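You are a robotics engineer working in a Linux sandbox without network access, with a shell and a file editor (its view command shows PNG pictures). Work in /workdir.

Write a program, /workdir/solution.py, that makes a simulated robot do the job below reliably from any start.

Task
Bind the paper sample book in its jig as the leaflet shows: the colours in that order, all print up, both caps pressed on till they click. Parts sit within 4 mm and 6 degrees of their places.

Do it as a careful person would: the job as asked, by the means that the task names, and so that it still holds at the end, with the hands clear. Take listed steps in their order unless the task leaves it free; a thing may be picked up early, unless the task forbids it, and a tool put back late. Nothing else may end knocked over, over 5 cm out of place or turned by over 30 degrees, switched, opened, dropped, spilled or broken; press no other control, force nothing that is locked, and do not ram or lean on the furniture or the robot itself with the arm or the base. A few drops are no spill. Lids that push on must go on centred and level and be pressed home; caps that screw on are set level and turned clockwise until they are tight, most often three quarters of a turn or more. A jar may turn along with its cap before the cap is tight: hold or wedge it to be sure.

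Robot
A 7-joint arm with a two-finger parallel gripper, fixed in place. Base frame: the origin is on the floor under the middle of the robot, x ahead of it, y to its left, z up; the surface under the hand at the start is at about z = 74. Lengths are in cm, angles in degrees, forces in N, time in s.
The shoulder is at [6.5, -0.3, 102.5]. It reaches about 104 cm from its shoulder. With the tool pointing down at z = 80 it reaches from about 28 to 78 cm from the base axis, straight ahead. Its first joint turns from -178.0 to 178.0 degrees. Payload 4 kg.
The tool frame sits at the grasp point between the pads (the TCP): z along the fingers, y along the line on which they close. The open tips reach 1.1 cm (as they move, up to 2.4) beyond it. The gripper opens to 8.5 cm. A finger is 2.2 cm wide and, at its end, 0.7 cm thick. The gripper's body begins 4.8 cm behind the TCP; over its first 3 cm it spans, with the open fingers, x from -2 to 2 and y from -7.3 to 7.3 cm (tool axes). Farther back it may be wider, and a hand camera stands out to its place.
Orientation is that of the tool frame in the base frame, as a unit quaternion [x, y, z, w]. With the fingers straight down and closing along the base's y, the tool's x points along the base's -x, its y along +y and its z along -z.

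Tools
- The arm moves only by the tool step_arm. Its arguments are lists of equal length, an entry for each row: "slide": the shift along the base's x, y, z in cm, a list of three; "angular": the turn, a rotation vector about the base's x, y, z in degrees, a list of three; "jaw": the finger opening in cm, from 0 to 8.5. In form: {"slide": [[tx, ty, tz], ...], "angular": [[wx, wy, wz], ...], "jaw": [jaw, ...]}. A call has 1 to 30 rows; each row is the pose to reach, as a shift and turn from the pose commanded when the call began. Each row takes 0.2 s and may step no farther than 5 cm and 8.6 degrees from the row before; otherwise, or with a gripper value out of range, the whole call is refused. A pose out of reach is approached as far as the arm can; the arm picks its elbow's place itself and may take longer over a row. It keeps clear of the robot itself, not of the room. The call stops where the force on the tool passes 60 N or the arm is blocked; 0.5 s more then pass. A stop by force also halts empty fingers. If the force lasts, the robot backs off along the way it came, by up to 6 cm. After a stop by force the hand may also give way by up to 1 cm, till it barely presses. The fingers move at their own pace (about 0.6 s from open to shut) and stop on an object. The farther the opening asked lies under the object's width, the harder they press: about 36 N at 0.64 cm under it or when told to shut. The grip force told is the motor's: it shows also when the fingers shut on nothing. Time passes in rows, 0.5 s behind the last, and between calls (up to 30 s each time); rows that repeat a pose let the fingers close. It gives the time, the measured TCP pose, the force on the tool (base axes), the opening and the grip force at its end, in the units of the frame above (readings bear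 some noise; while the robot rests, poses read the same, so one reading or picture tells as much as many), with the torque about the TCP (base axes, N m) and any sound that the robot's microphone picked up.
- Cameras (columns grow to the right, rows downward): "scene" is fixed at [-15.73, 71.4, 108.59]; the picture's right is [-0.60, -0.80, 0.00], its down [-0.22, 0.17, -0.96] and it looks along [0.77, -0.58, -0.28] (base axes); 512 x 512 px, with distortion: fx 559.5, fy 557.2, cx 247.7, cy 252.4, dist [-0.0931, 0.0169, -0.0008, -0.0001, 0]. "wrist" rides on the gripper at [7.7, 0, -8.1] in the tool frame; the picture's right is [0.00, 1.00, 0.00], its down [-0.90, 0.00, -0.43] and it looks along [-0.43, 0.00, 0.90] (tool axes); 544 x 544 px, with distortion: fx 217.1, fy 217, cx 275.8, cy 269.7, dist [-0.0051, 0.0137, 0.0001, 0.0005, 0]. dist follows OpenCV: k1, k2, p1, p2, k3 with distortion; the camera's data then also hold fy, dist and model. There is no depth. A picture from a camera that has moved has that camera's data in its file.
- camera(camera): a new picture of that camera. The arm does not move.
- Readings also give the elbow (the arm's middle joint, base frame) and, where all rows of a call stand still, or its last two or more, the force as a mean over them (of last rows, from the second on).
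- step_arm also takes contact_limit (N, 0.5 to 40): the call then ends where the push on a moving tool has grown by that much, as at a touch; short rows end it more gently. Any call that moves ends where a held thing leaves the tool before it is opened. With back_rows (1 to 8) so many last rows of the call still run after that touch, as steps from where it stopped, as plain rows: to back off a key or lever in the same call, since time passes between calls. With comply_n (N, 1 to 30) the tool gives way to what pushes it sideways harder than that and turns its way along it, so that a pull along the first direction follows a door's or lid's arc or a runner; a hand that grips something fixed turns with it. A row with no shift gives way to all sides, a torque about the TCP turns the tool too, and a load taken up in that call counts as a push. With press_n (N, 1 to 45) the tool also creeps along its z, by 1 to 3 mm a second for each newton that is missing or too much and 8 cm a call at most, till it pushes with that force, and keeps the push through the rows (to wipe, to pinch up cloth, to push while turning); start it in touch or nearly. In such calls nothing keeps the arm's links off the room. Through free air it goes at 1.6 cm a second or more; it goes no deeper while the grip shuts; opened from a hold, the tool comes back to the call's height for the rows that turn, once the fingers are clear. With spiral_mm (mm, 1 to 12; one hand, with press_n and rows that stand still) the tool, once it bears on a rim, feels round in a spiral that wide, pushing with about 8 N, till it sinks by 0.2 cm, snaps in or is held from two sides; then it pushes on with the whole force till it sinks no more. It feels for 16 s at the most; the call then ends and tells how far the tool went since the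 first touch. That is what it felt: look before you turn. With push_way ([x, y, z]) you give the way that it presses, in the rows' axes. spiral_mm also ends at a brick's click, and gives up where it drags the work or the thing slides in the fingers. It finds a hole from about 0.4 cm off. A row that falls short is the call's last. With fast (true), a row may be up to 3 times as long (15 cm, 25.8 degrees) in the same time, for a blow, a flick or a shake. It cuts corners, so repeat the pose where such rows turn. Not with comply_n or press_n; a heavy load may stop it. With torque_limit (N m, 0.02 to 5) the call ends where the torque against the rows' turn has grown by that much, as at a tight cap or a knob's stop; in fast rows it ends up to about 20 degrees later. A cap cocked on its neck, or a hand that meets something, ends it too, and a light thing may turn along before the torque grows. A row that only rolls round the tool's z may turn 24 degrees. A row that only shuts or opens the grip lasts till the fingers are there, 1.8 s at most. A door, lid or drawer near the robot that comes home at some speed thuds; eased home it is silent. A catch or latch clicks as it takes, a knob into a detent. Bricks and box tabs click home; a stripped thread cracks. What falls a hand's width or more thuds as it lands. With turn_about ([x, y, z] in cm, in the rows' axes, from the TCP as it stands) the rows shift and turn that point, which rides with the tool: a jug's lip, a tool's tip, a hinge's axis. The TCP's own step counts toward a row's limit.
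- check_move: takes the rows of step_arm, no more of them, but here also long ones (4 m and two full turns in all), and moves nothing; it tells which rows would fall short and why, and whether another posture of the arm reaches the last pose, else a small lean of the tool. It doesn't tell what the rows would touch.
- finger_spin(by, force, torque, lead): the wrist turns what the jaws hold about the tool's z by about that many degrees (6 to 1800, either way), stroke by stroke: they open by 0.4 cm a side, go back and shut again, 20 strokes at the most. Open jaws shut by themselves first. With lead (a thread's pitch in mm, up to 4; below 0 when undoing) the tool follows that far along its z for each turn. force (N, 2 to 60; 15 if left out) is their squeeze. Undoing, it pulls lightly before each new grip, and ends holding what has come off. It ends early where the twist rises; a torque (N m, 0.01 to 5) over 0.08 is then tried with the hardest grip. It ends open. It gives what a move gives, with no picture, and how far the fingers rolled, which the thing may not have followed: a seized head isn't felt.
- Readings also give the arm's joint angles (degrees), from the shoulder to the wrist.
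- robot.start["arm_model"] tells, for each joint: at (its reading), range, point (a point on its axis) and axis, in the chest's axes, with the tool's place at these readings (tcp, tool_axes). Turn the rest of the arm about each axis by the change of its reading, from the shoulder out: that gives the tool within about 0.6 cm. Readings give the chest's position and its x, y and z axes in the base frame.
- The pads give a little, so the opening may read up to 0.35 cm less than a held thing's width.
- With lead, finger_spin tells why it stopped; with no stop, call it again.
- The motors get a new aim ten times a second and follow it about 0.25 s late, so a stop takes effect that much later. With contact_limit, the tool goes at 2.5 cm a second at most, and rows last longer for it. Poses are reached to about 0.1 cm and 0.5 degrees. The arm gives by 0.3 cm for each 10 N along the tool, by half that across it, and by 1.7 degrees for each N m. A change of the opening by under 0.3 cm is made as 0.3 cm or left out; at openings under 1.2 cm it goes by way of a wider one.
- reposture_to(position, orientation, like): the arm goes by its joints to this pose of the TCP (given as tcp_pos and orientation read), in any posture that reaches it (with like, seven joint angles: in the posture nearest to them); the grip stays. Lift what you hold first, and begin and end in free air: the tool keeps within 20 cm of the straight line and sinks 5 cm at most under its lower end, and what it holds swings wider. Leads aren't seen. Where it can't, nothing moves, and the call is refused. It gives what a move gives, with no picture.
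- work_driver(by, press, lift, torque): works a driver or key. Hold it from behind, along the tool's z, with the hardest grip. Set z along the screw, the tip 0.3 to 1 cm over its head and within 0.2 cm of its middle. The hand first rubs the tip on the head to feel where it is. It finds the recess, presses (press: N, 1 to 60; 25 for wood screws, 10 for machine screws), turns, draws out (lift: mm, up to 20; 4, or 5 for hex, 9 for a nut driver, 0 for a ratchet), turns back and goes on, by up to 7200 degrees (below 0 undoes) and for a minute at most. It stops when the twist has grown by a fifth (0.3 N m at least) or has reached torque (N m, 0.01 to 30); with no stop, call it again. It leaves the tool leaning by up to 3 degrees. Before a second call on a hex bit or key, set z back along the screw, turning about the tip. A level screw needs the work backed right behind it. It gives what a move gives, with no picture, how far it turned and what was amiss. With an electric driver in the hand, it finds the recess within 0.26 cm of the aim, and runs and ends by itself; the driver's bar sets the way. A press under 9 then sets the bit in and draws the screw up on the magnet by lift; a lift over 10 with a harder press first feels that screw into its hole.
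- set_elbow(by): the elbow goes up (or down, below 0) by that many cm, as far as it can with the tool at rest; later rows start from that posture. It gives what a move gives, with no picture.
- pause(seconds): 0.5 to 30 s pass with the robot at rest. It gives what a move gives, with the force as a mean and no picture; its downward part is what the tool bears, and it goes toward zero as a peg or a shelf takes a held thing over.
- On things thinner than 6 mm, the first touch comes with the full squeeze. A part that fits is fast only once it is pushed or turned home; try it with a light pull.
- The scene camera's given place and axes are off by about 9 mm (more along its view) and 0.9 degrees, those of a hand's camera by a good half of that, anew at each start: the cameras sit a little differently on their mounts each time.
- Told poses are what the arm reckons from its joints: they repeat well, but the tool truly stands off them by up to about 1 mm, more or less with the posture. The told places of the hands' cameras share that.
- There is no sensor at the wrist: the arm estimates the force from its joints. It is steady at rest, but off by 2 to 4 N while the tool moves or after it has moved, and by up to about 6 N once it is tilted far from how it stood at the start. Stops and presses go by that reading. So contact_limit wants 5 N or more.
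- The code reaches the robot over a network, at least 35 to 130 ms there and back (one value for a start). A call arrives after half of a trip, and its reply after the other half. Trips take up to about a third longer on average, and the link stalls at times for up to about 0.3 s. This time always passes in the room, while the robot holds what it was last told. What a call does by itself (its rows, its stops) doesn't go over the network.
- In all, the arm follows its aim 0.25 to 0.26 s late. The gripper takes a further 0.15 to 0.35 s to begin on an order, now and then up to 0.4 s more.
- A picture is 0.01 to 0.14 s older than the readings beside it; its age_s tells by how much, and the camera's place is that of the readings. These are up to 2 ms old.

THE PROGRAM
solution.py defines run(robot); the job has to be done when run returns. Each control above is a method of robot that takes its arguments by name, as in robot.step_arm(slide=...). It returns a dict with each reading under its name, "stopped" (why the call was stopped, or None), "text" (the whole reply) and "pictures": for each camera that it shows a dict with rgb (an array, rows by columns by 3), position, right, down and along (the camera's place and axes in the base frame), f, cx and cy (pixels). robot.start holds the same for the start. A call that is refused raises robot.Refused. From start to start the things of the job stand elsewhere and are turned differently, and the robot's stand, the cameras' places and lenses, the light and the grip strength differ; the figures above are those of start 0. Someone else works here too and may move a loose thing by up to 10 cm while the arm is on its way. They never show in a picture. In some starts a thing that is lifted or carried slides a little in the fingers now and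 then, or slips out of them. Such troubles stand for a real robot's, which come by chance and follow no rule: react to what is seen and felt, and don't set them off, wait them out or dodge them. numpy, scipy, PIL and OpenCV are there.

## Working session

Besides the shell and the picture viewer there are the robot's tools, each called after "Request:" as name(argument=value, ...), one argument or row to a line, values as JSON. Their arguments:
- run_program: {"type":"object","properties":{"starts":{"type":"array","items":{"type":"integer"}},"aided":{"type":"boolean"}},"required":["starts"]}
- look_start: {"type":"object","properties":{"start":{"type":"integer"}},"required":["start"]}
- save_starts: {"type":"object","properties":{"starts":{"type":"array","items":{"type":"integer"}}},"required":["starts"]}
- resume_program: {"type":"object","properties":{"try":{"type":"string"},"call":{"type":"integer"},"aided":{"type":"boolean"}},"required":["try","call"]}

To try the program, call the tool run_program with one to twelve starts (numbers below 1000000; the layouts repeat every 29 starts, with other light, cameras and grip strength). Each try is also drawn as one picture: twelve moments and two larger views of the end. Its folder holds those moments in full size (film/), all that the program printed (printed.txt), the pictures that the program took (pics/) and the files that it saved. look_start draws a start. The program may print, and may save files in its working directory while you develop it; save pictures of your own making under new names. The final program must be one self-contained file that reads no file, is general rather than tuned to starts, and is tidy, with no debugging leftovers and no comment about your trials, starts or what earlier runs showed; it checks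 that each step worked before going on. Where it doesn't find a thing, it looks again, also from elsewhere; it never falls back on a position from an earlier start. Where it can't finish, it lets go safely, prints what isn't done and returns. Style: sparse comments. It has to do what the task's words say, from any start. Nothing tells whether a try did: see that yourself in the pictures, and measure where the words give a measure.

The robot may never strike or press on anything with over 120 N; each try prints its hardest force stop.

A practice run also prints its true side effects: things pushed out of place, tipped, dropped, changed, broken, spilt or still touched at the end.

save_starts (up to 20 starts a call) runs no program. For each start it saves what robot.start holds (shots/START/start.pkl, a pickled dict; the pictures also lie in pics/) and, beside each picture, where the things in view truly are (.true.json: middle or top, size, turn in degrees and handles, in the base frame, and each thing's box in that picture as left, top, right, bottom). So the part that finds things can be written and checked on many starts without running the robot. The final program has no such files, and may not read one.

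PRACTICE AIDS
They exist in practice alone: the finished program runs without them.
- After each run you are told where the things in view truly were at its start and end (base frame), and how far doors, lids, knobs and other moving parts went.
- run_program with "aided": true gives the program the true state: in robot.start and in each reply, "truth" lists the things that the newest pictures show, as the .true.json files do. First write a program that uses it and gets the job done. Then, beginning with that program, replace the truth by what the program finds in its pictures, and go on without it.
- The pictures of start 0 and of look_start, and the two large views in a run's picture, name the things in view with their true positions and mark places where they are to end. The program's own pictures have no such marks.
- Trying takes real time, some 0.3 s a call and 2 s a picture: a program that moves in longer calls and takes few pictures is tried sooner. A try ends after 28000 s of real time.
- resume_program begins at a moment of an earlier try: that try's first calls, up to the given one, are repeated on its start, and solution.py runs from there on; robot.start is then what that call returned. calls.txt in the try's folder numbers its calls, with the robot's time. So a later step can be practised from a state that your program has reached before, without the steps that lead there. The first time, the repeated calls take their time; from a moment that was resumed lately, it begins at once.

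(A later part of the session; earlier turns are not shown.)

Request:
run_program(
  starts=[23,39,33,37,36,43],
  aided=true,
)

```text
start 23: the program ran to its end; ended at 2105 s after 1331 calls; force stops 0; side effects: none; picture: runs/029_start23/film.png
truly, at the start (base frame, cm): binding jig middle [50.6, 15.4, 76.3], turned -130.0 degrees; grey punched board middle [30.5, 25.5, 76.0], turned -45.0 degrees; purple sample pad middle [74.7, -5.2, 76.2], turned -45.0 degrees; blue sample pad middle [32.6, 50.3, 76.2], turned -45.0 degrees; green sample pad middle [70.1, 12.8, 76.2], turned -45.0 degrees; yellow sample pad middle [19.2, 36.8, 76.2], turned -45.0 degrees; orange sample pad middle [63.4, 6.1, 76.2], turned -45.0 degrees; red sample pad middle [37.2, 32.2, 76.2], turned -45.0 degrees; pink sample pad middle [81.4, 1.5, 76.2], turned -45.0 degrees; white sample pad middle [25.9, 43.6, 76.2], turned -45.0 degrees; black title board middle [43.9, 39.0, 76.0], turned -45.0 degrees; brass binding post middle [55.2, 0.1, 79.0], turned -45.0 degrees; brass binding post middle [59.5, -4.2, 79.0], turned -45.0 degrees; brass post cap middle [55.1, -4.0, 75.8], turned -45.0 degrees; brass post cap middle [65.7, -17.6, 75.8], turned -130.0 degrees; sample book board middle [50.3, 19.2, 74.9], turned -45.0 degrees
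truly, at the end (base frame, cm): binding jig middle [50.6, 15.4, 76.3], turned -130.0 degrees; grey punched board middle [50.7, 15.4, 77.5], turned -130.0 degrees; purple sample pad middle [50.6, 15.4, 78.0], turned -130.0 degrees; blue sample pad middle [50.7, 15.4, 78.7], turned -130.0 degrees; green sample pad middle [50.6, 15.4, 79.4], turned -130.0 degrees; yellow sample pad middle [50.8, 15.3, 80.1], turned -129.0 degrees; orange sample pad middle [50.8, 15.3, 80.8], turned -128.0 degrees; red sample pad middle [50.7, 15.4, 81.5], turned -130.0 degrees; pink sample pad middle [50.7, 15.4, 82.2], turned -130.0 degrees; white sample pad middle [50.7, 15.4, 82.9], turned -130.0 degrees; black title board middle [50.7, 15.3, 83.4], turned -130.0 degrees; brass post cap middle [52.9, 20.7, 84.3], turned -31.0 degrees; sample book leaflet middle [84.2, 34.8, 87.3], turned -34.0 degrees; sample book board middle [50.3, 19.2, 74.9], turned -45.0 degrees
blue: it slipped out of the fingers
yellow: it slipped out of the fingers
orange: it slipped out of the fingers
red: it slipped out of the fingers
white: it slipped out of the fingers
black: it slipped out of the fingers
first cap: it slipped out of the fingers
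second cap: the second cap is not to be found
second cap: the second cap is not to be found
second cap: the second cap is not to be found
second cap: the second cap is not to be found
second cap: the second cap is not to be found
second cap: the second cap is not to be found
second cap: the second cap is not to be found
second cap: the second cap is not to be found
FAILED the second cap is not to be found

start 39: the program ran to its end; ended at 898 s after 654 calls; force stops 0; side effects: none; picture: runs/029_start39/film.png
truly, at the start (base frame, cm): binding jig middle [46.1, 27.2, 76.3], turned 8.0 degrees; grey punched board middle [30.5, 39.7, 76.0], turned -45.0 degrees; purple sample pad middle [74.7, 8.9, 76.2], turned -45.0 degrees; blue sample pad middle [32.6, 64.4, 76.2], turned -45.0 degrees; green sample pad middle [70.1, 26.9, 76.2], turned -45.0 degrees; yellow sample pad middle [19.2, 51.0, 76.2], turned -45.0 degrees; orange sample pad middle [63.4, 20.2, 76.2], turned -45.0 degrees; red sample pad middle [37.2, 46.4, 76.2], turned -45.0 degrees; pink sample pad middle [81.4, 15.6, 76.2], turned -45.0 degrees; white sample pad middle [25.9, 57.7, 76.2], turned -45.0 degrees; black title board middle [43.9, 53.1, 76.0], turned -45.0 degrees; brass binding post middle [55.2, 14.2, 79.0], turned -45.0 degrees; brass binding post middle [59.5, 10.0, 79.0], turned -45.0 degrees; brass post cap middle [50.7, 11.4, 75.8], turned -139.0 degrees; brass post cap middle [68.4, -4.8, 75.8], turned -41.0 degrees; sample book board middle [50.3, 33.3, 74.9], turned -45.0 degrees
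truly, at the end (base frame, cm): binding jig middle [46.1, 27.2, 76.3], turned 8.0 degrees; grey punched board middle [46.1, 27.1, 77.5], turned 7.0 degrees; purple sample pad middle [46.2, 27.1, 78.0], turned 7.0 degrees; blue sample pad middle [46.1, 27.1, 78.7], turned 8.0 degrees; green sample pad middle [46.2, 27.2, 79.4], turned 8.0 degrees; yellow sample pad middle [46.2, 27.2, 80.1], turned 8.0 degrees; orange sample pad middle [46.2, 27.2, 80.8], turned 8.0 degrees; red sample pad middle [46.2, 27.2, 81.5], turned 8.0 degrees; pink sample pad middle [46.2, 27.2, 82.2], turned 7.0 degrees; white sample pad middle [46.2, 27.2, 82.9], turned 8.0 degrees; black title board middle [46.2, 27.2, 83.4], turned 8.0 degrees; brass post cap middle [40.5, 28.1, 84.3], turned -99.0 degrees; brass post cap middle [40.9, 24.7, 84.3], turned -1.0 degrees; sample book board middle [50.3, 33.3, 74.9], turned -45.0 degrees
grey: it slipped out of the fingers
blue: it slipped out of the fingers
pink: it slipped out of the fingers
finished

start 33: the program ran to its end; ended at 1387 s after 953 calls; force stops 0; side effects: none; picture: runs/029_start33/film.png
truly, at the start (base frame, cm): binding jig middle [63.1, 31.2, 76.3], turned 90.0 degrees; grey punched board middle [37.5, 32.6, 76.0], turned -45.0 degrees; purple sample pad middle [81.7, 1.8, 76.2], turned -45.0 degrees; blue sample pad middle [39.7, 57.3, 76.2], turned -45.0 degrees; green sample pad middle [77.1, 19.9, 76.2], turned -45.0 degrees; yellow sample pad middle [26.2, 43.9, 76.2], turned -45.0 degrees; orange sample pad middle [70.4, 13.2, 76.2], turned -45.0 degrees; red sample pad middle [44.3, 39.3, 76.2], turned -45.0 degrees; pink sample pad middle [88.5, 8.6, 76.2], turned -45.0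 degrees; white sample pad middle [33.0, 50.6, 76.2], turned -45.0 degrees; black title board middle [51.0, 46.0, 76.0], turned -45.0 degrees; brass binding post middle [62.3, 7.1, 79.0], turned -45.0 degrees; brass binding post middle [66.5, 2.9, 79.0], turned -45.0 degrees; brass post cap middle [52.8, 15.6, 75.8], turned 170.0 degrees; brass post cap middle [63.6, -2.3, 75.8], turned 81.0 degrees
truly, at the end (base frame, cm): binding jig middle [63.1, 31.2, 76.3], turned 90.0 degrees; grey punched board middle [63.2, 31.2, 77.5], turned 90.0 degrees; purple sample pad middle [63.3, 31.2, 78.0], turned 90.0 degrees; blue sample pad middle [63.2, 31.2, 78.7], turned 91.0 degrees; green sample pad middle [63.2, 31.2, 79.4], turned 91.0 degrees; yellow sample pad middle [63.2, 31.3, 80.1], turned 90.0 degrees; orange sample pad middle [63.2, 31.3, 80.8], turned 90.0 degrees; red sample pad middle [63.2, 31.3, 81.5], turned 91.0 degrees; pink sample pad middle [63.2, 31.2, 82.2], turned 90.0 degrees; white sample pad middle [63.1, 31.3, 82.9], turned 91.0 degrees; black title board middle [62.2, 35.0, 83.4], turned 110.0 degrees; brass post cap middle [61.5, 25.7, 84.3], turned 176.0 degrees; brass post cap middle [64.9, 25.7, 84.3], turned 106.0 degrees; sample book board middle [57.3, 26.2, 74.9], turned -45.0 degrees; sample book leaflet middle [71.8, 60.2, 87.3], turned -43.0 degrees
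grey: it slipped out of the fingers
grey: the fingers missed the grey
grey: the fingers missed the grey
purple: it slipped out of the fingers
blue: it slipped out of the fingers
yellow: it slipped out of the fingers
orange: it slipped out of the fingers
black: it slipped out of the fingers
finished

start 37: the program ran to its end; ended at 1218 s after 853 calls; force stops 0; side effects: none; picture: runs/029_start37/film.png
truly, at the start (base frame, cm): binding jig middle [47.7, 23.3, 76.3], turned -133.0 degrees; grey punched board middle [30.5, 39.7, 76.0], turned -45.0 degrees; purple sample pad middle [74.7, 8.9, 76.2], turned -45.0 degrees; blue sample pad middle [32.6, 64.4, 76.2], turned -45.0 degrees; green sample pad middle [70.1, 26.9, 76.2], turned -45.0 degrees; yellow sample pad middle [19.2, 51.0, 76.2], turned -45.0 degrees; orange sample pad middle [63.4, 20.2, 76.2], turned -45.0 degrees; red sample pad middle [37.2, 46.4, 76.2], turned -45.0 degrees; pink sample pad middle [81.4, 15.6, 76.2], turned -45.0 degrees; white sample pad middle [25.9, 57.7, 76.2], turned -45.0 degrees; black title board middle [43.9, 53.1, 76.0], turned -45.0 degrees; brass binding post middle [55.2, 14.2, 79.0], turned -45.0 degrees; brass binding post middle [59.5, 10.0, 79.0], turned -45.0 degrees; brass post cap middle [79.0, 29.4, 74.8], turned -51.0 degrees; brass post cap middle [57.0, 4.1, 75.8], turned -54.0 degrees; sample book board middle [50.3, 33.3, 74.9], turned -45.0 degrees
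truly, at the end (base frame, cm): binding jig middle [47.7, 23.3, 76.3], turned -133.0 degrees; grey punched board middle [47.7, 23.4, 77.5], turned -133.0 degrees; purple sample pad middle [47.7, 23.3, 78.0], turned -132.0 degrees; blue sample pad middle [47.7, 23.3, 78.7], turned -132.0 degrees; green sample pad middle [47.8, 23.3, 79.4], turned -132.0 degrees; yellow sample pad middle [47.8, 23.3, 80.1], turned -132.0 degrees; orange sample pad middle [47.7, 23.4, 80.8], turned -133.0 degrees; red sample pad middle [47.8, 23.4, 81.5], turned -133.0 degrees; pink sample pad middle [47.7, 23.4, 82.2], turned -133.0 degrees; white sample pad middle [47.9, 23.2, 82.9], turned -131.0 degrees; black title board middle [47.8, 23.3, 83.4], turned -133.0 degrees; brass post cap middle [50.3, 28.6, 84.3], turned -77.0 degrees; brass post cap middle [52.8, 26.3, 84.3], turned -77.0 degrees; sample book board middle [50.3, 33.3, 74.9], turned -45.0 degrees
grey: it slipped out of the fingers
green: it slipped out of the fingers
pink: it slipped out of the fingers
first cap: it slipped out of the fingers
finished

start 36: the program ran to its end; ended at 2983 s after 1900 calls; force stops 0; side effects: none; picture: runs/029_start36/film.png
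truly, at the start (base frame, cm): binding jig middle [60.4, 24.3, 76.3], turned -167.0 degrees; grey punched board middle [41.1, 29.1, 76.0], turned -45.0 degrees; purple sample pad middle [85.3, -1.7, 76.2], turned -45.0 degrees; blue sample pad middle [43.2, 53.8, 76.2], turned -45.0 degrees; green sample pad middle [80.7, 16.3, 76.2], turned -45.0 degrees; yellow sample pad middle [29.8, 40.4, 76.2], turned -45.0 degrees; orange sample pad middle [74.0, 9.6, 76.2], turned -45.0 degrees; red sample pad middle [47.8, 35.8, 76.2], turned -45.0 degrees; pink sample pad middle [92.0, 5.0, 76.2], turned -45.0 degrees; white sample pad middle [36.5, 47.1, 76.2], turned -45.0 degrees; black title board middle [54.5, 42.5, 76.0], turned -45.0 degrees; brass binding post middle [65.8, 3.6, 79.0], turned -45.0 degrees; brass binding post middle [70.1, -0.6, 79.0], turned -45.0 degrees; brass post cap middle [76.7, -0.3, 75.8], turned 0.0 degrees; brass post cap middle [62.0, 8.8, 75.8], turned 62.0 degrees
truly, at the end (base frame, cm): binding jig middle [60.4, 24.3, 76.3], turned -167.0 degrees; grey punched board middle [60.5, 24.4, 77.5], turned -167.0 degrees; purple sample pad middle [60.4, 24.3, 78.0], turned -167.0 degrees; blue sample pad middle [60.4, 24.3, 78.7], turned -166.0 degrees; green sample pad middle [60.5, 24.2, 79.4], turned -166.0 degrees; yellow sample pad middle [60.4, 24.4, 80.1], turned -167.0 degrees; orange sample pad middle [60.4, 24.3, 80.8], turned -167.0 degrees; red sample pad middle [60.4, 24.3, 81.5], turned -167.0 degrees; pink sample pad middle [60.4, 24.3, 82.2], turned -166.0 degrees; white sample pad middle [60.4, 24.3, 82.9], turned -166.0 degrees; black title board middle [60.4, 24.3, 83.4], turned -166.0 degrees; brass binding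 post middle [66.2, 23.9, 80.6], turned 5.0 degrees; brass post cap middle [56.8, 18.2, 76.0], turned -172.0 degrees; brass post cap middle [65.4, 27.3, 84.3], turned 79.0 degrees; sample book board middle [60.9, 22.7, 74.9], turned -45.0 degrees
first post: it slipped out of the fingers
purple: it slipped out of the fingers
blue: it slipped out of the fingers
green: there is no place to lay the green leaf down
yellow: it slipped out of the fingers
pink: it slipped out of the fingers
pink: it slipped out of the fingers
first cap: it slipped out of the fingers
first cap: it slipped out of the fingers
second cap: the second cap is not to be found
second cap: the second cap is not to be found
second cap: the second cap is not to be found
second cap: the second cap is not where it was
second cap: the second cap is not to be found
second cap: the second cap is not to be found
second cap: the jig is not to be found
second cap: the jig is not to be found
FAILED the jig is not to be found

start 43: the program ran to its end; ended at 1114 s after 759 calls; force stops 0; side effects: none; picture: runs/029_start43/film.png
truly, at the start (base frame, cm): binding jig middle [67.1, 34.3, 76.3], turned 86.0 degrees; grey punched board middle [37.5, 32.6, 76.0], turned -45.0 degrees; purple sample pad middle [81.7, 1.8, 76.2], turned -45.0 degrees; blue sample pad middle [39.7, 57.3, 76.2], turned -45.0 degrees; green sample pad middle [77.1, 19.9, 76.2], turned -45.0 degrees; yellow sample pad middle [26.2, 43.9, 76.2], turned -45.0 degrees; orange sample pad middle [70.4, 13.2, 76.2], turned -45.0 degrees; red sample pad middle [44.3, 39.3, 76.2], turned -45.0 degrees; pink sample pad middle [88.5, 8.6, 76.2], turned -45.0 degrees; white sample pad middle [33.0, 50.6, 76.2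], turned -45.0 degrees; black title board middle [51.0, 46.0, 76.0], turned -45.0 degrees; brass binding post middle [62.3, 7.1, 79.0], turned -45.0 degrees; brass binding post middle [66.5, 2.9, 79.0], turned -45.0 degrees; brass post cap middle [92.7, 12.4, 75.8], turned 40.0 degrees; brass post cap middle [66.4, 9.1, 75.8], turned -50.0 degrees; sample book board middle [57.3, 26.2, 74.9], turned -45.0 degrees
truly, at the end (base frame, cm): binding jig middle [67.1, 34.3, 76.3], turned 86.0 degrees; grey punched board middle [67.2, 34.3, 77.5], turned 86.0 degrees; purple sample pad middle [67.2, 34.3, 78.0], turned 86.0 degrees; blue sample pad middle [67.1, 34.3, 78.7], turned 87.0 degrees; green sample pad middle [67.2, 34.3, 79.4], turned 86.0 degrees; yellow sample pad middle [67.2, 34.3, 80.1], turned 86.0 degrees; orange sample pad middle [67.2, 34.3, 80.8], turned 86.0 degrees; red sample pad middle [67.1, 34.4, 81.5], turned 87.0 degrees; pink sample pad middle [67.2, 34.3, 82.2], turned 87.0 degrees; white sample pad middle [67.1, 34.4, 82.9], turned 87.0 degrees; black title board middle [67.2, 34.4, 83.4], turned 87.0 degrees; brass post cap middle [68.5, 28.7, 84.3], turned 56.0 degrees; brass post cap middle [65.1, 28.9, 84.3], turned -32.0 degrees; sample book board middle [57.3, 26.2, 74.9], turned -45.0 degrees; sample book leaflet middle [77.0, 56.5, 87.3], turned -45.0 degrees
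purple: it slipped out of the fingers
blue: it slipped out of the fingers
red: it slipped out of the fingers
pink: it slipped out of the fingers
white: it slipped out of the fingers
finished
```

```bash
cd /workdir && wc -l src/*.py && cat src/a_head.py src/b_view.py
```

```text
  138 src/a_head.py
  312 src/b_view.py
  156 src/c_brass.py
  200 src/d_arm.py
   48 src/e_calib.py
  161 src/f_parts.py
  320 src/g_bench.py
  612 src/h_job.py
 1947 total
"""Binds the paper sample book: posts into the jig, ten leaves over them, two caps on top.

Lengths are in cm, angles in degrees. A pose is a pair (position, rotation matrix).
"""
from contextlib import suppress
from dataclasses import dataclass
from itertools import product

import cv2
import numpy as np
from scipy.ndimage import gaussian_filter1d
from scipy.optimize import least_squares
from scipy.spatial.transform import Rotation

# The leaflet's order, from the bottom up, with each leaf's colour beside the tray's wood.
LEAVES = {
    'grey': (0.85, 0.88, 0.97), 'purple': (0.86, 0.66, 1.31), 'blue': (0.55, 0.91, 1.56),
    'green': (0.55, 1.04, 0.72), 'yellow': (1.33, 1.38, 0.67), 'orange': (1.29, 0.92, 0.51),
    'red': (1.21, 0.46, 0.49), 'pink': (1.34, 0.98, 1.32), 'white': (1.42, 1.56, 1.84),
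    'black': (0.39, 0.42, 0.49)}
WOOD = np.array([1.12, 1.0, 0.83])

BENCH_Z = 74.0
HOLE_X, HOLE_Y = 5.55, 1.7
POST_LENGTH, POST_RADIUS, TIP_RADIUS = 7.6, 0.3, 0.2
HEAD_RADIUS, HEAD_HEIGHT = 0.8, 0.6
CAP_RADIUS, CAP_HEIGHT = 0.8, 1.2
CAMERA_AT = np.array([7.7, 0.0, -8.1])
UP = np.array([0.0, 0.0, 1.0])
ATTEMPTS = 8


@dataclass(frozen=True)
class Plate:
    """A box with its origin in the middle of its top; its two holes, if any, are at the +x end."""
    length: float
    width: float
    height: float
    hole: float = 0.0
    round: bool = False


PAD = Plate(13.5, 5.6, 0.7, 0.36)
BOARD = Plate(13.5, 5.6, 0.3, 0.36)
JIG = Plate(18.0, 9.0, 2.2, 0.86)
TRAY = Plate(84.0, 32.0, 1.2)
RAIL = Plate(0.7, 9.5, 0.7)
HOLDER = Plate(2.8, 2.8, 0.7)
LEAFLET_ZONE = Plate(84.0, 20.0, 27.0)
RAIL_X, SOCKET_DEPTH = 3.7, 0.6
HOLES = np.array([[HOLE_X, HOLE_Y, 0.0], [HOLE_X, -HOLE_Y, 0.0]])


class Trouble(Exception):
    """A step did not work."""


class OutOfReach(Trouble):
    """The arm fell short of a pose."""


def plate_of(name):
    return BOARD if name in ('grey', 'black') else PAD


def unit(v):
    return v / np.linalg.norm(v, axis=-1, keepdims=True)


def turn(degrees):
    return cv2.Rodrigues(np.radians(np.array(degrees, float)))[0]


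def turn_of(R):
    return Rotation.from_matrix(R).as_rotvec(degrees=True)


def heading(yaw):
    return np.array([np.cos(np.radians(yaw)), np.sin(np.radians(yaw)), 0.0])


def yaw_of(v):
    return np.degrees(np.arctan2(v[1], v[0]))


def wrap(angle):
    return (angle + 180) % 360 - 180


def at_height(p, z):
    return np.array([p[0], p[1], z])


def gap(a, b):
    return np.hypot(a[0] - b[0], a[1] - b[1])


def level(p):
    return p, np.eye(3)


def raised(pose, by):
    return pose[0] + by * UP, pose[1]


def compose(a, b):
    return a[0] + a[1] @ b[0], a[1] @ b[1]


def inverse(pose):
    return -pose[1].T @ pose[0], pose[1].T


def spot(pose, x=0.0, y=0.0, z=0.0):
    return pose[0] + pose[1] @ [x, y, z]


def covers(plate, pose, p, margin=0.0):
    x, y, _ = spot(inverse(pose), *p)
    return abs(x) < plate.length / 2 + margin and abs(y) < plate.width / 2 + margin


def angle_between(a, b):
    return np.degrees(np.arccos(np.clip(unit(a) @ unit(b), -1, 1)))


def tool_yaw(R):
    return yaw_of(np.cross(UP, R[:, 1]))


def tool_axes(yaw, tilt=0.0):
    """Fingers down with the camera on the side of yaw; a positive tilt raises the camera."""
    return turn([0, 0, yaw]) @ turn([0, -tilt, 0]) @ np.diag([1.0, -1.0, -1.0])


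def tip_reach(opening):
    return np.interp(opening, [0, 1.7, 2.5, 4.0, 5.65, 7.05, 8.5], [2.45, 2.46, 2.42, 2.29, 2.02, 1.67, 1.13])


class View:
    """A hand camera picture. lens holds the corrections: shift, turn, focal length, centre."""

    def __init__(self, picture, lens, tool, opening):
        self.rgb = picture['rgb'].astype(np.float32)
        self.brass = 600 * (self.rgb[..., :2].min(-1) - self.rgb[..., 2]) / (self.rgb.sum(-1) + 30)
        self.picture, self.tool, self.opening = picture, tool, opening
        axes = np.array([picture['right'], picture['down'], picture['along']], float).T
        self.told = np.array(picture['position'], float), Rotation.from_matrix(axes).as_matrix()
        self.dist = np.array(picture.get('dist', np.zeros(5)), float)
        self.correct(lens)

    def correct(self, lens):
        pic = self.picture
        self.p = self.told[0] + self.told[1] @ lens[:3]
        self.R = self.told[1] @ turn(lens[3:6])
        self.f = np.array([pic['f'], pic.get('fy', pic['f'])]) + lens[6]
        self.c = np.array([pic['cx'], pic['cy']]) - 0.5 + lens[7:9]
        self.hand_uv = self.project(self.tool[0] + self.tool[1] @ [1.1, 0, tip_reach(self.opening)])

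    def project(self, points):
        local = (np.asarray(points, float) - self.p) @ self.R
        depth = np.maximum(local[..., 2], 1e-3)
        x, y = np.clip(local[..., 0] / depth, -3, 3), np.clip(local[..., 1] / depth, -3, 3)
        k1, k2, p1, p2, k3 = self.dist
        r2 = x * x + y * y
        radial = 1 + r2 * (k1 + r2 * (k2 + r2 * k3))
        return self.c + self.f * np.stack([x * radial + 2 * p1 * x * y + p2 * (r2 + 2 * x * x),
                                           y * radial + 2 * p2 * x * y + p1 * (r2 + 2 * y * y)], -1)

    def clear(self, uv):
        """Whether pixels lie in the picture and are not hidden by the gripper."""
        inside = np.all((uv > 4) & (uv < np.array(self.rgb.shape[1::-1]) - 5), -1)
        across, below = np.abs(uv[..., 0] - self.hand_uv[0]), uv[..., 1] - self.hand_uv[1]
        inner = 8.1 * self.opening - 1
        outer = 9.3 * self.opening + 34 + 0.8 * np.maximum(below, 0)
        return inside & ((below < -2) | ((across < inner) & (below < 105)) | ((across > outer) & (below < 45)))

    def sample(self, uv, image=None):
        flat = uv.reshape(-1, uv.shape[-2], 2).astype(np.float32)
        image = self.rgb if image is None else image
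        values = cv2.remap(image, flat, None, cv2.INTER_LINEAR, borderMode=cv2.BORDER_REPLICATE)
        return values.reshape(uv.shape[:-1] + image.shape[2:])

    def colour(self, points):
        """The median colour at those of the points that can be seen."""
        uv = self.project(points)
        seen = self.clear(uv)
        return np.median(self.sample(uv[seen]), 0) if seen.any() else np.full(3, np.nan)

    def chart(self, plane, radius, scale, image=None):
        """The x-y plane of a pose as seen from straight over it: places, colours, visibility."""
        steps = np.arange(-int(radius * scale), int(radius * scale) + 1) / scale
        places = plane[0] + np.stack(np.meshgrid(steps, steps), -1) @ plane[1][:, :2].T
        uv = self.project(places)
        return places, self.sample(uv, image), self.clear(uv)

    def edges(self, uv, normal, span, image):
        """The offset of the best edge along each normal, and how strong it is."""
        steps = np.arange(-span - 1.5, span + 1.6, 0.25)
        profile = self.sample(uv[:, None] + steps[:, None] * normal[:, None], image)
        slope = 4 * gaussian_filter1d(profile, 2.4, axis=1, order=1, mode='nearest')
        strength = np.linalg.norm(slope, axis=-1) if slope.ndim == 3 else np.maximum(-slope, 0)
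        left, mid, right = strength[:, :-2], strength[:, 1:-1], strength[:, 2:]
        steps = steps[1:-1]
        peaks = (mid >= left) & (mid > right) & (np.abs(steps) <= span)
        best = np.argmax(peaks * mid * np.exp(-0.7 * (steps / span) ** 2), 1)
        rows = np.arange(len(uv))
        a, b, c = left[rows, best], mid[rows, best], right[rows, best]
        offset = steps[best] + 0.125 * (c - a) / np.maximum(2 * b - a - c, 1e-6)
        return offset, b * peaks[rows, best]


def fit(views, outline, start, sigma, spans, channel=None, bloom=1e-3):
    """Fits a model to edges. outline(x, view) gives points, tangents, outward ways and weights.

    bloom is by how many pixels the whole outline may look too wide or too narrow.
    Returns the parameters and the share of the visible outline that lies on an edge.
    """
    start, sigma = np.array(start, float), np.array(sigma, float)
    x, share = start.copy(), 0.0
    nudges = np.diag(np.minimum(sigma, 1.0) * 0.01)
    for span in spans:
        rows, offsets, weights, total = [], [], [], 0.0
        for view in views:
            points, tangent, outward, weight = outline(x, view)
            uv = view.project(points)
            weight = weight * view.clear(uv)
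            total += np.minimum(2 * weight, 1).sum()
            along = view.project(points + 0.01 * tangent) - uv
            normal = unit(along[:, ::-1] * [1, -1] + 1e-9)
            normal *= np.sign(np.sum(normal * (view.project(points + 0.01 * outward) - uv), 1))[:, None]
            offset, strength = view.edges(uv, normal, span, channel and channel(view, span))
            weight = weight * np.clip(strength / 4 - 0.5, 0, 1)
            moved = [view.project(outline(x + d, view)[0]) - uv for d in nudges]
            rows.append(np.sum(np.array(moved) * normal, -1).T / nudges.diagonal())
            offsets.append(np.where(weight > 0, offset, 0))
            weights.append(weight)
        J, offset, weight = np.vstack(rows), np.concatenate(offsets), np.concatenate(weights)
        J, prior, step = np.c_[J, np.ones(len(J))], np.r_[sigma, bloom] ** -2.0, np.zeros(len(x) + 1)
        for scale in np.geomspace(span, max(span / 6, 0.3), 5):
            w = weight / (1 + ((offset - J @ step) / scale) ** 2) ** 2 / scale ** 2
            step = np.linalg.solve(J.T * w @ J + np.diag(prior), J.T * w @ offset + np.r_[start - x, 0] * prior)
        x += step[:-1]
        share = np.sum(np.minimum(2 * weight, 1) * (np.abs(offset - J @ step) < 0.8)) / max(total, 20)
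    return x, share


def circle(centre, R, radius, count=24):
    angles = np.arange(count) * 2 * np.pi / count
    out = np.outer(np.cos(angles), R[:, 0]) + np.outer(np.sin(angles), R[:, 1])
    return centre + radius * out, np.cross(R[:, 2], out), out, np.ones(count)


def join(parts):
    return [np.concatenate(column) for column in zip(*parts)]


def plate_outline(plate, pose, view, holes=True):
    p, R = pose
    half = plate.length / 2, plate.width / 2
    parts = []
    for axis, sign in ((0, 1), (0, -1), (1, 1), (1, -1)):
        out, along = sign * R[:, axis], R[:, 1 - axis]
        steps = np.linspace(0.3 - half[1 - axis], half[1 - axis] - 0.3, 20 + 10 * axis)
        points = p + half[axis] * out + np.outer(steps, along)
        # A side face that shows as a sliver blurs the top's edge.
        sight = view.p - points
        sliver = view.f[0] * plate.height * (sight @ out) / np.sum(sight ** 2, 1)
        weight = np.where(sliver < 0.5, 1.0, np.where(sliver < 4, 0.05, 0.5))
        parts.append((points, np.tile(along, (len(steps), 1)), np.tile(out, (len(steps), 1)), weight))
    if holes:
        parts += [circle(p + R @ hole, R, plate.hole) for hole in HOLES]
    return join(parts)


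def fit_pose(views, outline, pose, sigma, spans, frame=None, **options):
    """Refines a pose; sigma bounds its shift and turn along the axes of frame, or along its own."""
    frame = frame or pose
    local = compose(inverse(frame), pose)

    def moved(x):
        return compose(compose(frame, (x[:3], turn(x[3:]))), local)

    x, share = fit(views, lambda x, view: outline(moved(x), view), np.zeros(6), sigma, spans, **options)
    return moved(x), share


def fit_plate(views, plate, pose, sigma, spans, holes=True, **options):
    return fit_pose(views, lambda at, view: plate_outline(plate, at, view, holes), pose, sigma, spans, **options)


def find_rectangles(view, plate, plane, radius):
    """Poses in the plane at which all four sides of the plate's top lie on edges, the best first."""
    scale = 4
    places, colours, seen = view.chart(plane, radius, scale)
    smooth = cv2.GaussianBlur(np.log(colours + 25), (0, 0), 0.7)
    gx, gy = cv2.Sobel(smooth, -1, 1, 0) / 8, cv2.Sobel(smooth, -1, 0, 1) / 8
    diff, mixed = np.sum(gx * gx - gy * gy, -1) * seen, np.sum(2 * gx * gy, -1) * seen
    size = len(places)
    a, b = round(plate.length * scale / 2), round(plate.width * scale / 2)
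    best, best_yaw = np.zeros((size, size), np.float32), np.zeros((size, size))
    for yaw in range(0, 180, 3):
        M = cv2.getRotationMatrix2D(((size - 1) / 2,) * 2, yaw, 1)
        ends = cv2.warpAffine(diff * np.float32(np.cos(np.radians(2 * yaw)))
                              + mixed * np.float32(np.sin(np.radians(2 * yaw))), M, (size, size))
        sides = cv2.blur(cv2.dilate(np.clip(-ends, 0, 0.01) ** 0.5, np.ones((3, 1))), (2 * a - 1, 1))
        ends = cv2.blur(cv2.dilate(np.clip(ends, 0, 0.01) ** 0.5, np.ones((1, 3))), (1, 2 * b - 1))
        score = 10 * (np.roll(sides, b, 0) * np.roll(sides, -b, 0) * np.roll(ends, a, 1) * np.roll(ends, -a, 1)).clip(0) ** 0.25
        score = cv2.warpAffine(cv2.blur(score, (3, 3)), M, (size, size), flags=cv2.WARP_INVERSE_MAP | cv2.INTER_LINEAR)
        best_yaw[score > best] = yaw
        best = np.maximum(best, score)
    peaks = np.argwhere((best == cv2.dilate(best, np.ones((9, 9)))) & (best > 0.5))
    peaks = sorted(map(tuple, peaks), key=lambda ij: -best[ij])[:100]
    return [(places[ij], plane[1] @ turn([0, 0, best_yaw[ij]])) for ij in peaks]


def on_plate(pose, xs, ys):
    return pose[0] + np.array([[x, y, 0.0] for x in xs for y in ys]) @ pose[1].T


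def hole_contrast(view, plate, pose):
    """How much darker than their surroundings the plate's holes are, the fainter of the two."""
    centres = pose[0] + HOLES @ pose[1].T
    if not view.clear(view.project(centres)).all():
        return 0.0
    shifts = on_plate((np.zeros(3), pose[1]), np.linspace(-0.4, 0.4, 5), np.linspace(-0.3, 0.3, 5))
    centres = (centres[:, None] + shifts).reshape(-1, 1, 3)
    ring = circle(np.zeros(3), pose[1], 1.0, 10)[0]
    inner = view.sample(view.project(centres + 0.45 * plate.hole * ring)).sum(-1).mean(1)
    outer = np.percentile(view.sample(view.project(centres + (plate.hole + 0.4) * ring)).sum(-1), 20, axis=1)
    return (1 - inner / (outer + 1)).reshape(2, -1).min(0).max()


def name_leaf(view, pose):
    """The leaf that the colour within the rectangle fits best, and the misfit."""
    patches = np.log(1 + np.array([view.colour(on_plate(pose, np.linspace(x - 1.5, x + 1.5, 7), (y - 1, y, y + 1)))
                                   for x in (-4.6, 0, 4.6) for y in (-1.2, 1.2)]))
    if np.isnan(patches).any():
        return None, np.inf
    colour = np.median(patches, 0)
    around = view.sample(view.project(on_plate(pose, np.linspace(-12, 12, 25), np.linspace(-8, 8, 17))))
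    tint = np.log(around / WOOD + 1e-3)
    woody = np.ptp(tint, axis=1) < 0.16
    light = np.percentile(tint[woody, 2], 60) if woody.sum() > 20 else np.log(185)
    gains = np.linspace(-0.7, 0.5, 25)
    misfits = {}
    for name, ratio in LEAVES.items():
        expected = np.minimum(np.log(WOOD * ratio) + light + gains[:, None], np.log(255))
        misfits[name] = np.hypot(np.linalg.norm(colour - expected, axis=1), 0.5 * gains).min()
    name = min(misfits, key=misfits.get)
    return name, misfits[name] + np.median(np.abs(patches - colour).max(1))


def tint_of(view, pose):
    return np.log(1 + view.colour(on_plate(pose, np.linspace(-6, 4.5, 22), np.linspace(-2.4, 2.4, 9))))


def tint_distance(tint, known):
    """The misfit of a tint to one that was seen in other light."""
    gains = np.linspace(-1.5, 1.5, 61)
    expected = np.minimum(known + gains[:, None], np.log(256))
    return np.hypot(np.linalg.norm(tint - expected, axis=1), 0.25 * gains).min()


def print_offset(view, pose):
    """How far along the leaf the light print on it lies."""
    xs, ys = np.linspace(-6, 6, 49), np.linspace(-2, 2, 17)
    red = view.sample(view.project(on_plate(pose, xs, ys)))[:, 0].reshape(len(xs), len(ys))
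    ink = np.maximum(red - 1.3 * np.median(red), 0).sum(1)
    return ink @ xs / (ink.sum() + 1e-6)


def print_contrast(view, pose):
    """How strongly fine marks stand out on the leaf."""
    uv = view.project(on_plate(pose, np.linspace(-6, 4, 51), np.linspace(-2, 2, 21))).reshape(51, 21, 2)
    shade = np.log(view.sample(uv).sum(-1) + 30)
    return np.percentile(np.abs(shade - cv2.medianBlur(shade, 5)) * view.clear(uv), 96)


def reversed_pose(pose):
    return pose[0], pose[1] @ turn([0, 0, 180])


def oriented(views, name, pose):
    """The leaf's pose with the holes at the right end, and how plainly that shows. The black board's print tells it."""
    def evidence(way):
        return sum(-print_offset(view, way) / 5 if name == 'black' else hole_contrast(view, PAD, way) for view in views)

    return max(((way, evidence(way)) for way in (pose, reversed_pose(pose))), key=lambda found: found[1])


def in_sight(view, plate, pose):
    rim = on_plate(pose, np.linspace(-0.55, 0.55, 5) * plate.length, (-plate.width / 2, plate.width / 2))
    return view.clear(view.project(rim)).all()


LEVEL, ROUGH = (0.5, 0.5, 1e-3, 1e-2, 1e-2, 4), (1.5, 1.5, 1.5, 1.5, 1.5, 4)


def find_leaves(view, centre, radius, rough=False):
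    """Maps the names of the leaves that lie flat around centre (at their undersides) to poses.

    With rough, their height is left open, as the camera's data may be off.
    """
    found, (sigma, spans) = {}, (ROUGH, (10, 6, 4, 2)) if rough else (LEVEL, (4, 2))
    for pose in find_rectangles(view, PAD, level(centre + 0.6 * UP), radius):
        name, misfit = name_leaf(view, pose)
        if name in found or misfit > 0.33 or not in_sight(view, PAD, pose):
            continue
        plate = plate_of(name)
        pose = at_height(pose[0], centre[2] + plate.height), pose[1]
        pose, share = fit_plate([view], plate, pose, sigma, spans, holes=False)
        pose, evidence = oriented([view], name, pose)
        if share > 0.45 and evidence > 0.12:
            found[name] = fit_plate([view], plate, pose, sigma, (2, 1.5))[0]
    return found


def shows_leaf(view, name, pose):
    named, misfit = name_leaf(view, pose)
    return named == name and misfit < 0.45 and angle_between(view.p - pose[0], pose[1][:, 2]) < 70


def find_leaf(views, name, planes, radius):
    """The pose near one of the planes that fits the named leaf best in all views, and its outline's share."""
    fits = [(None, 0.0)]
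    for view, plane in product(views, planes):
        if angle_between(view.p - plane[0], plane[1][:, 2]) > 55:
            continue
        for pose in find_rectangles(view, PAD, plane, radius)[:int(radius ** 2 / 15)]:
            if shows_leaf(view, name, pose):
                pose, share = fit_plate(views, plate_of(name), pose, (1, 1, 1.5, 10, 10, 5), (8, 5, 3, 1.5), holes=False)
                fits.append((pose, share * shows_leaf(view, name, pose)))
                break
    return max(fits, key=lambda found: found[1])


def find_jig(view, centre, radius):
    """The empty jig's pose, if it shows around centre (at its top)."""
    for pose in find_rectangles(view, JIG, level(centre), radius):
        top = view.sample(view.project(on_plate(pose, np.linspace(-7.5, 3.5, 8), np.linspace(-3, 3, 5))))
        steely = (np.ptp(top, axis=1) < 0.25 * top.max(1)) & (top[:, 2] > 0.88 * top[:, 0]) & (top.max(1) > 70)
        if steely.mean() < 0.85 or not in_sight(view, JIG, pose):
            continue
        pose, share = fit_plate([view], JIG, pose, LEVEL, (4, 2), holes=False)
        pose = max((pose, reversed_pose(pose)), key=lambda way: hole_contrast(view, JIG, way))
        if share > 0.45 and hole_contrast(view, JIG, pose) > 0.25:
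            return fit_plate([view], JIG, pose, LEVEL, (2, 1.5))[0]
    return None
```

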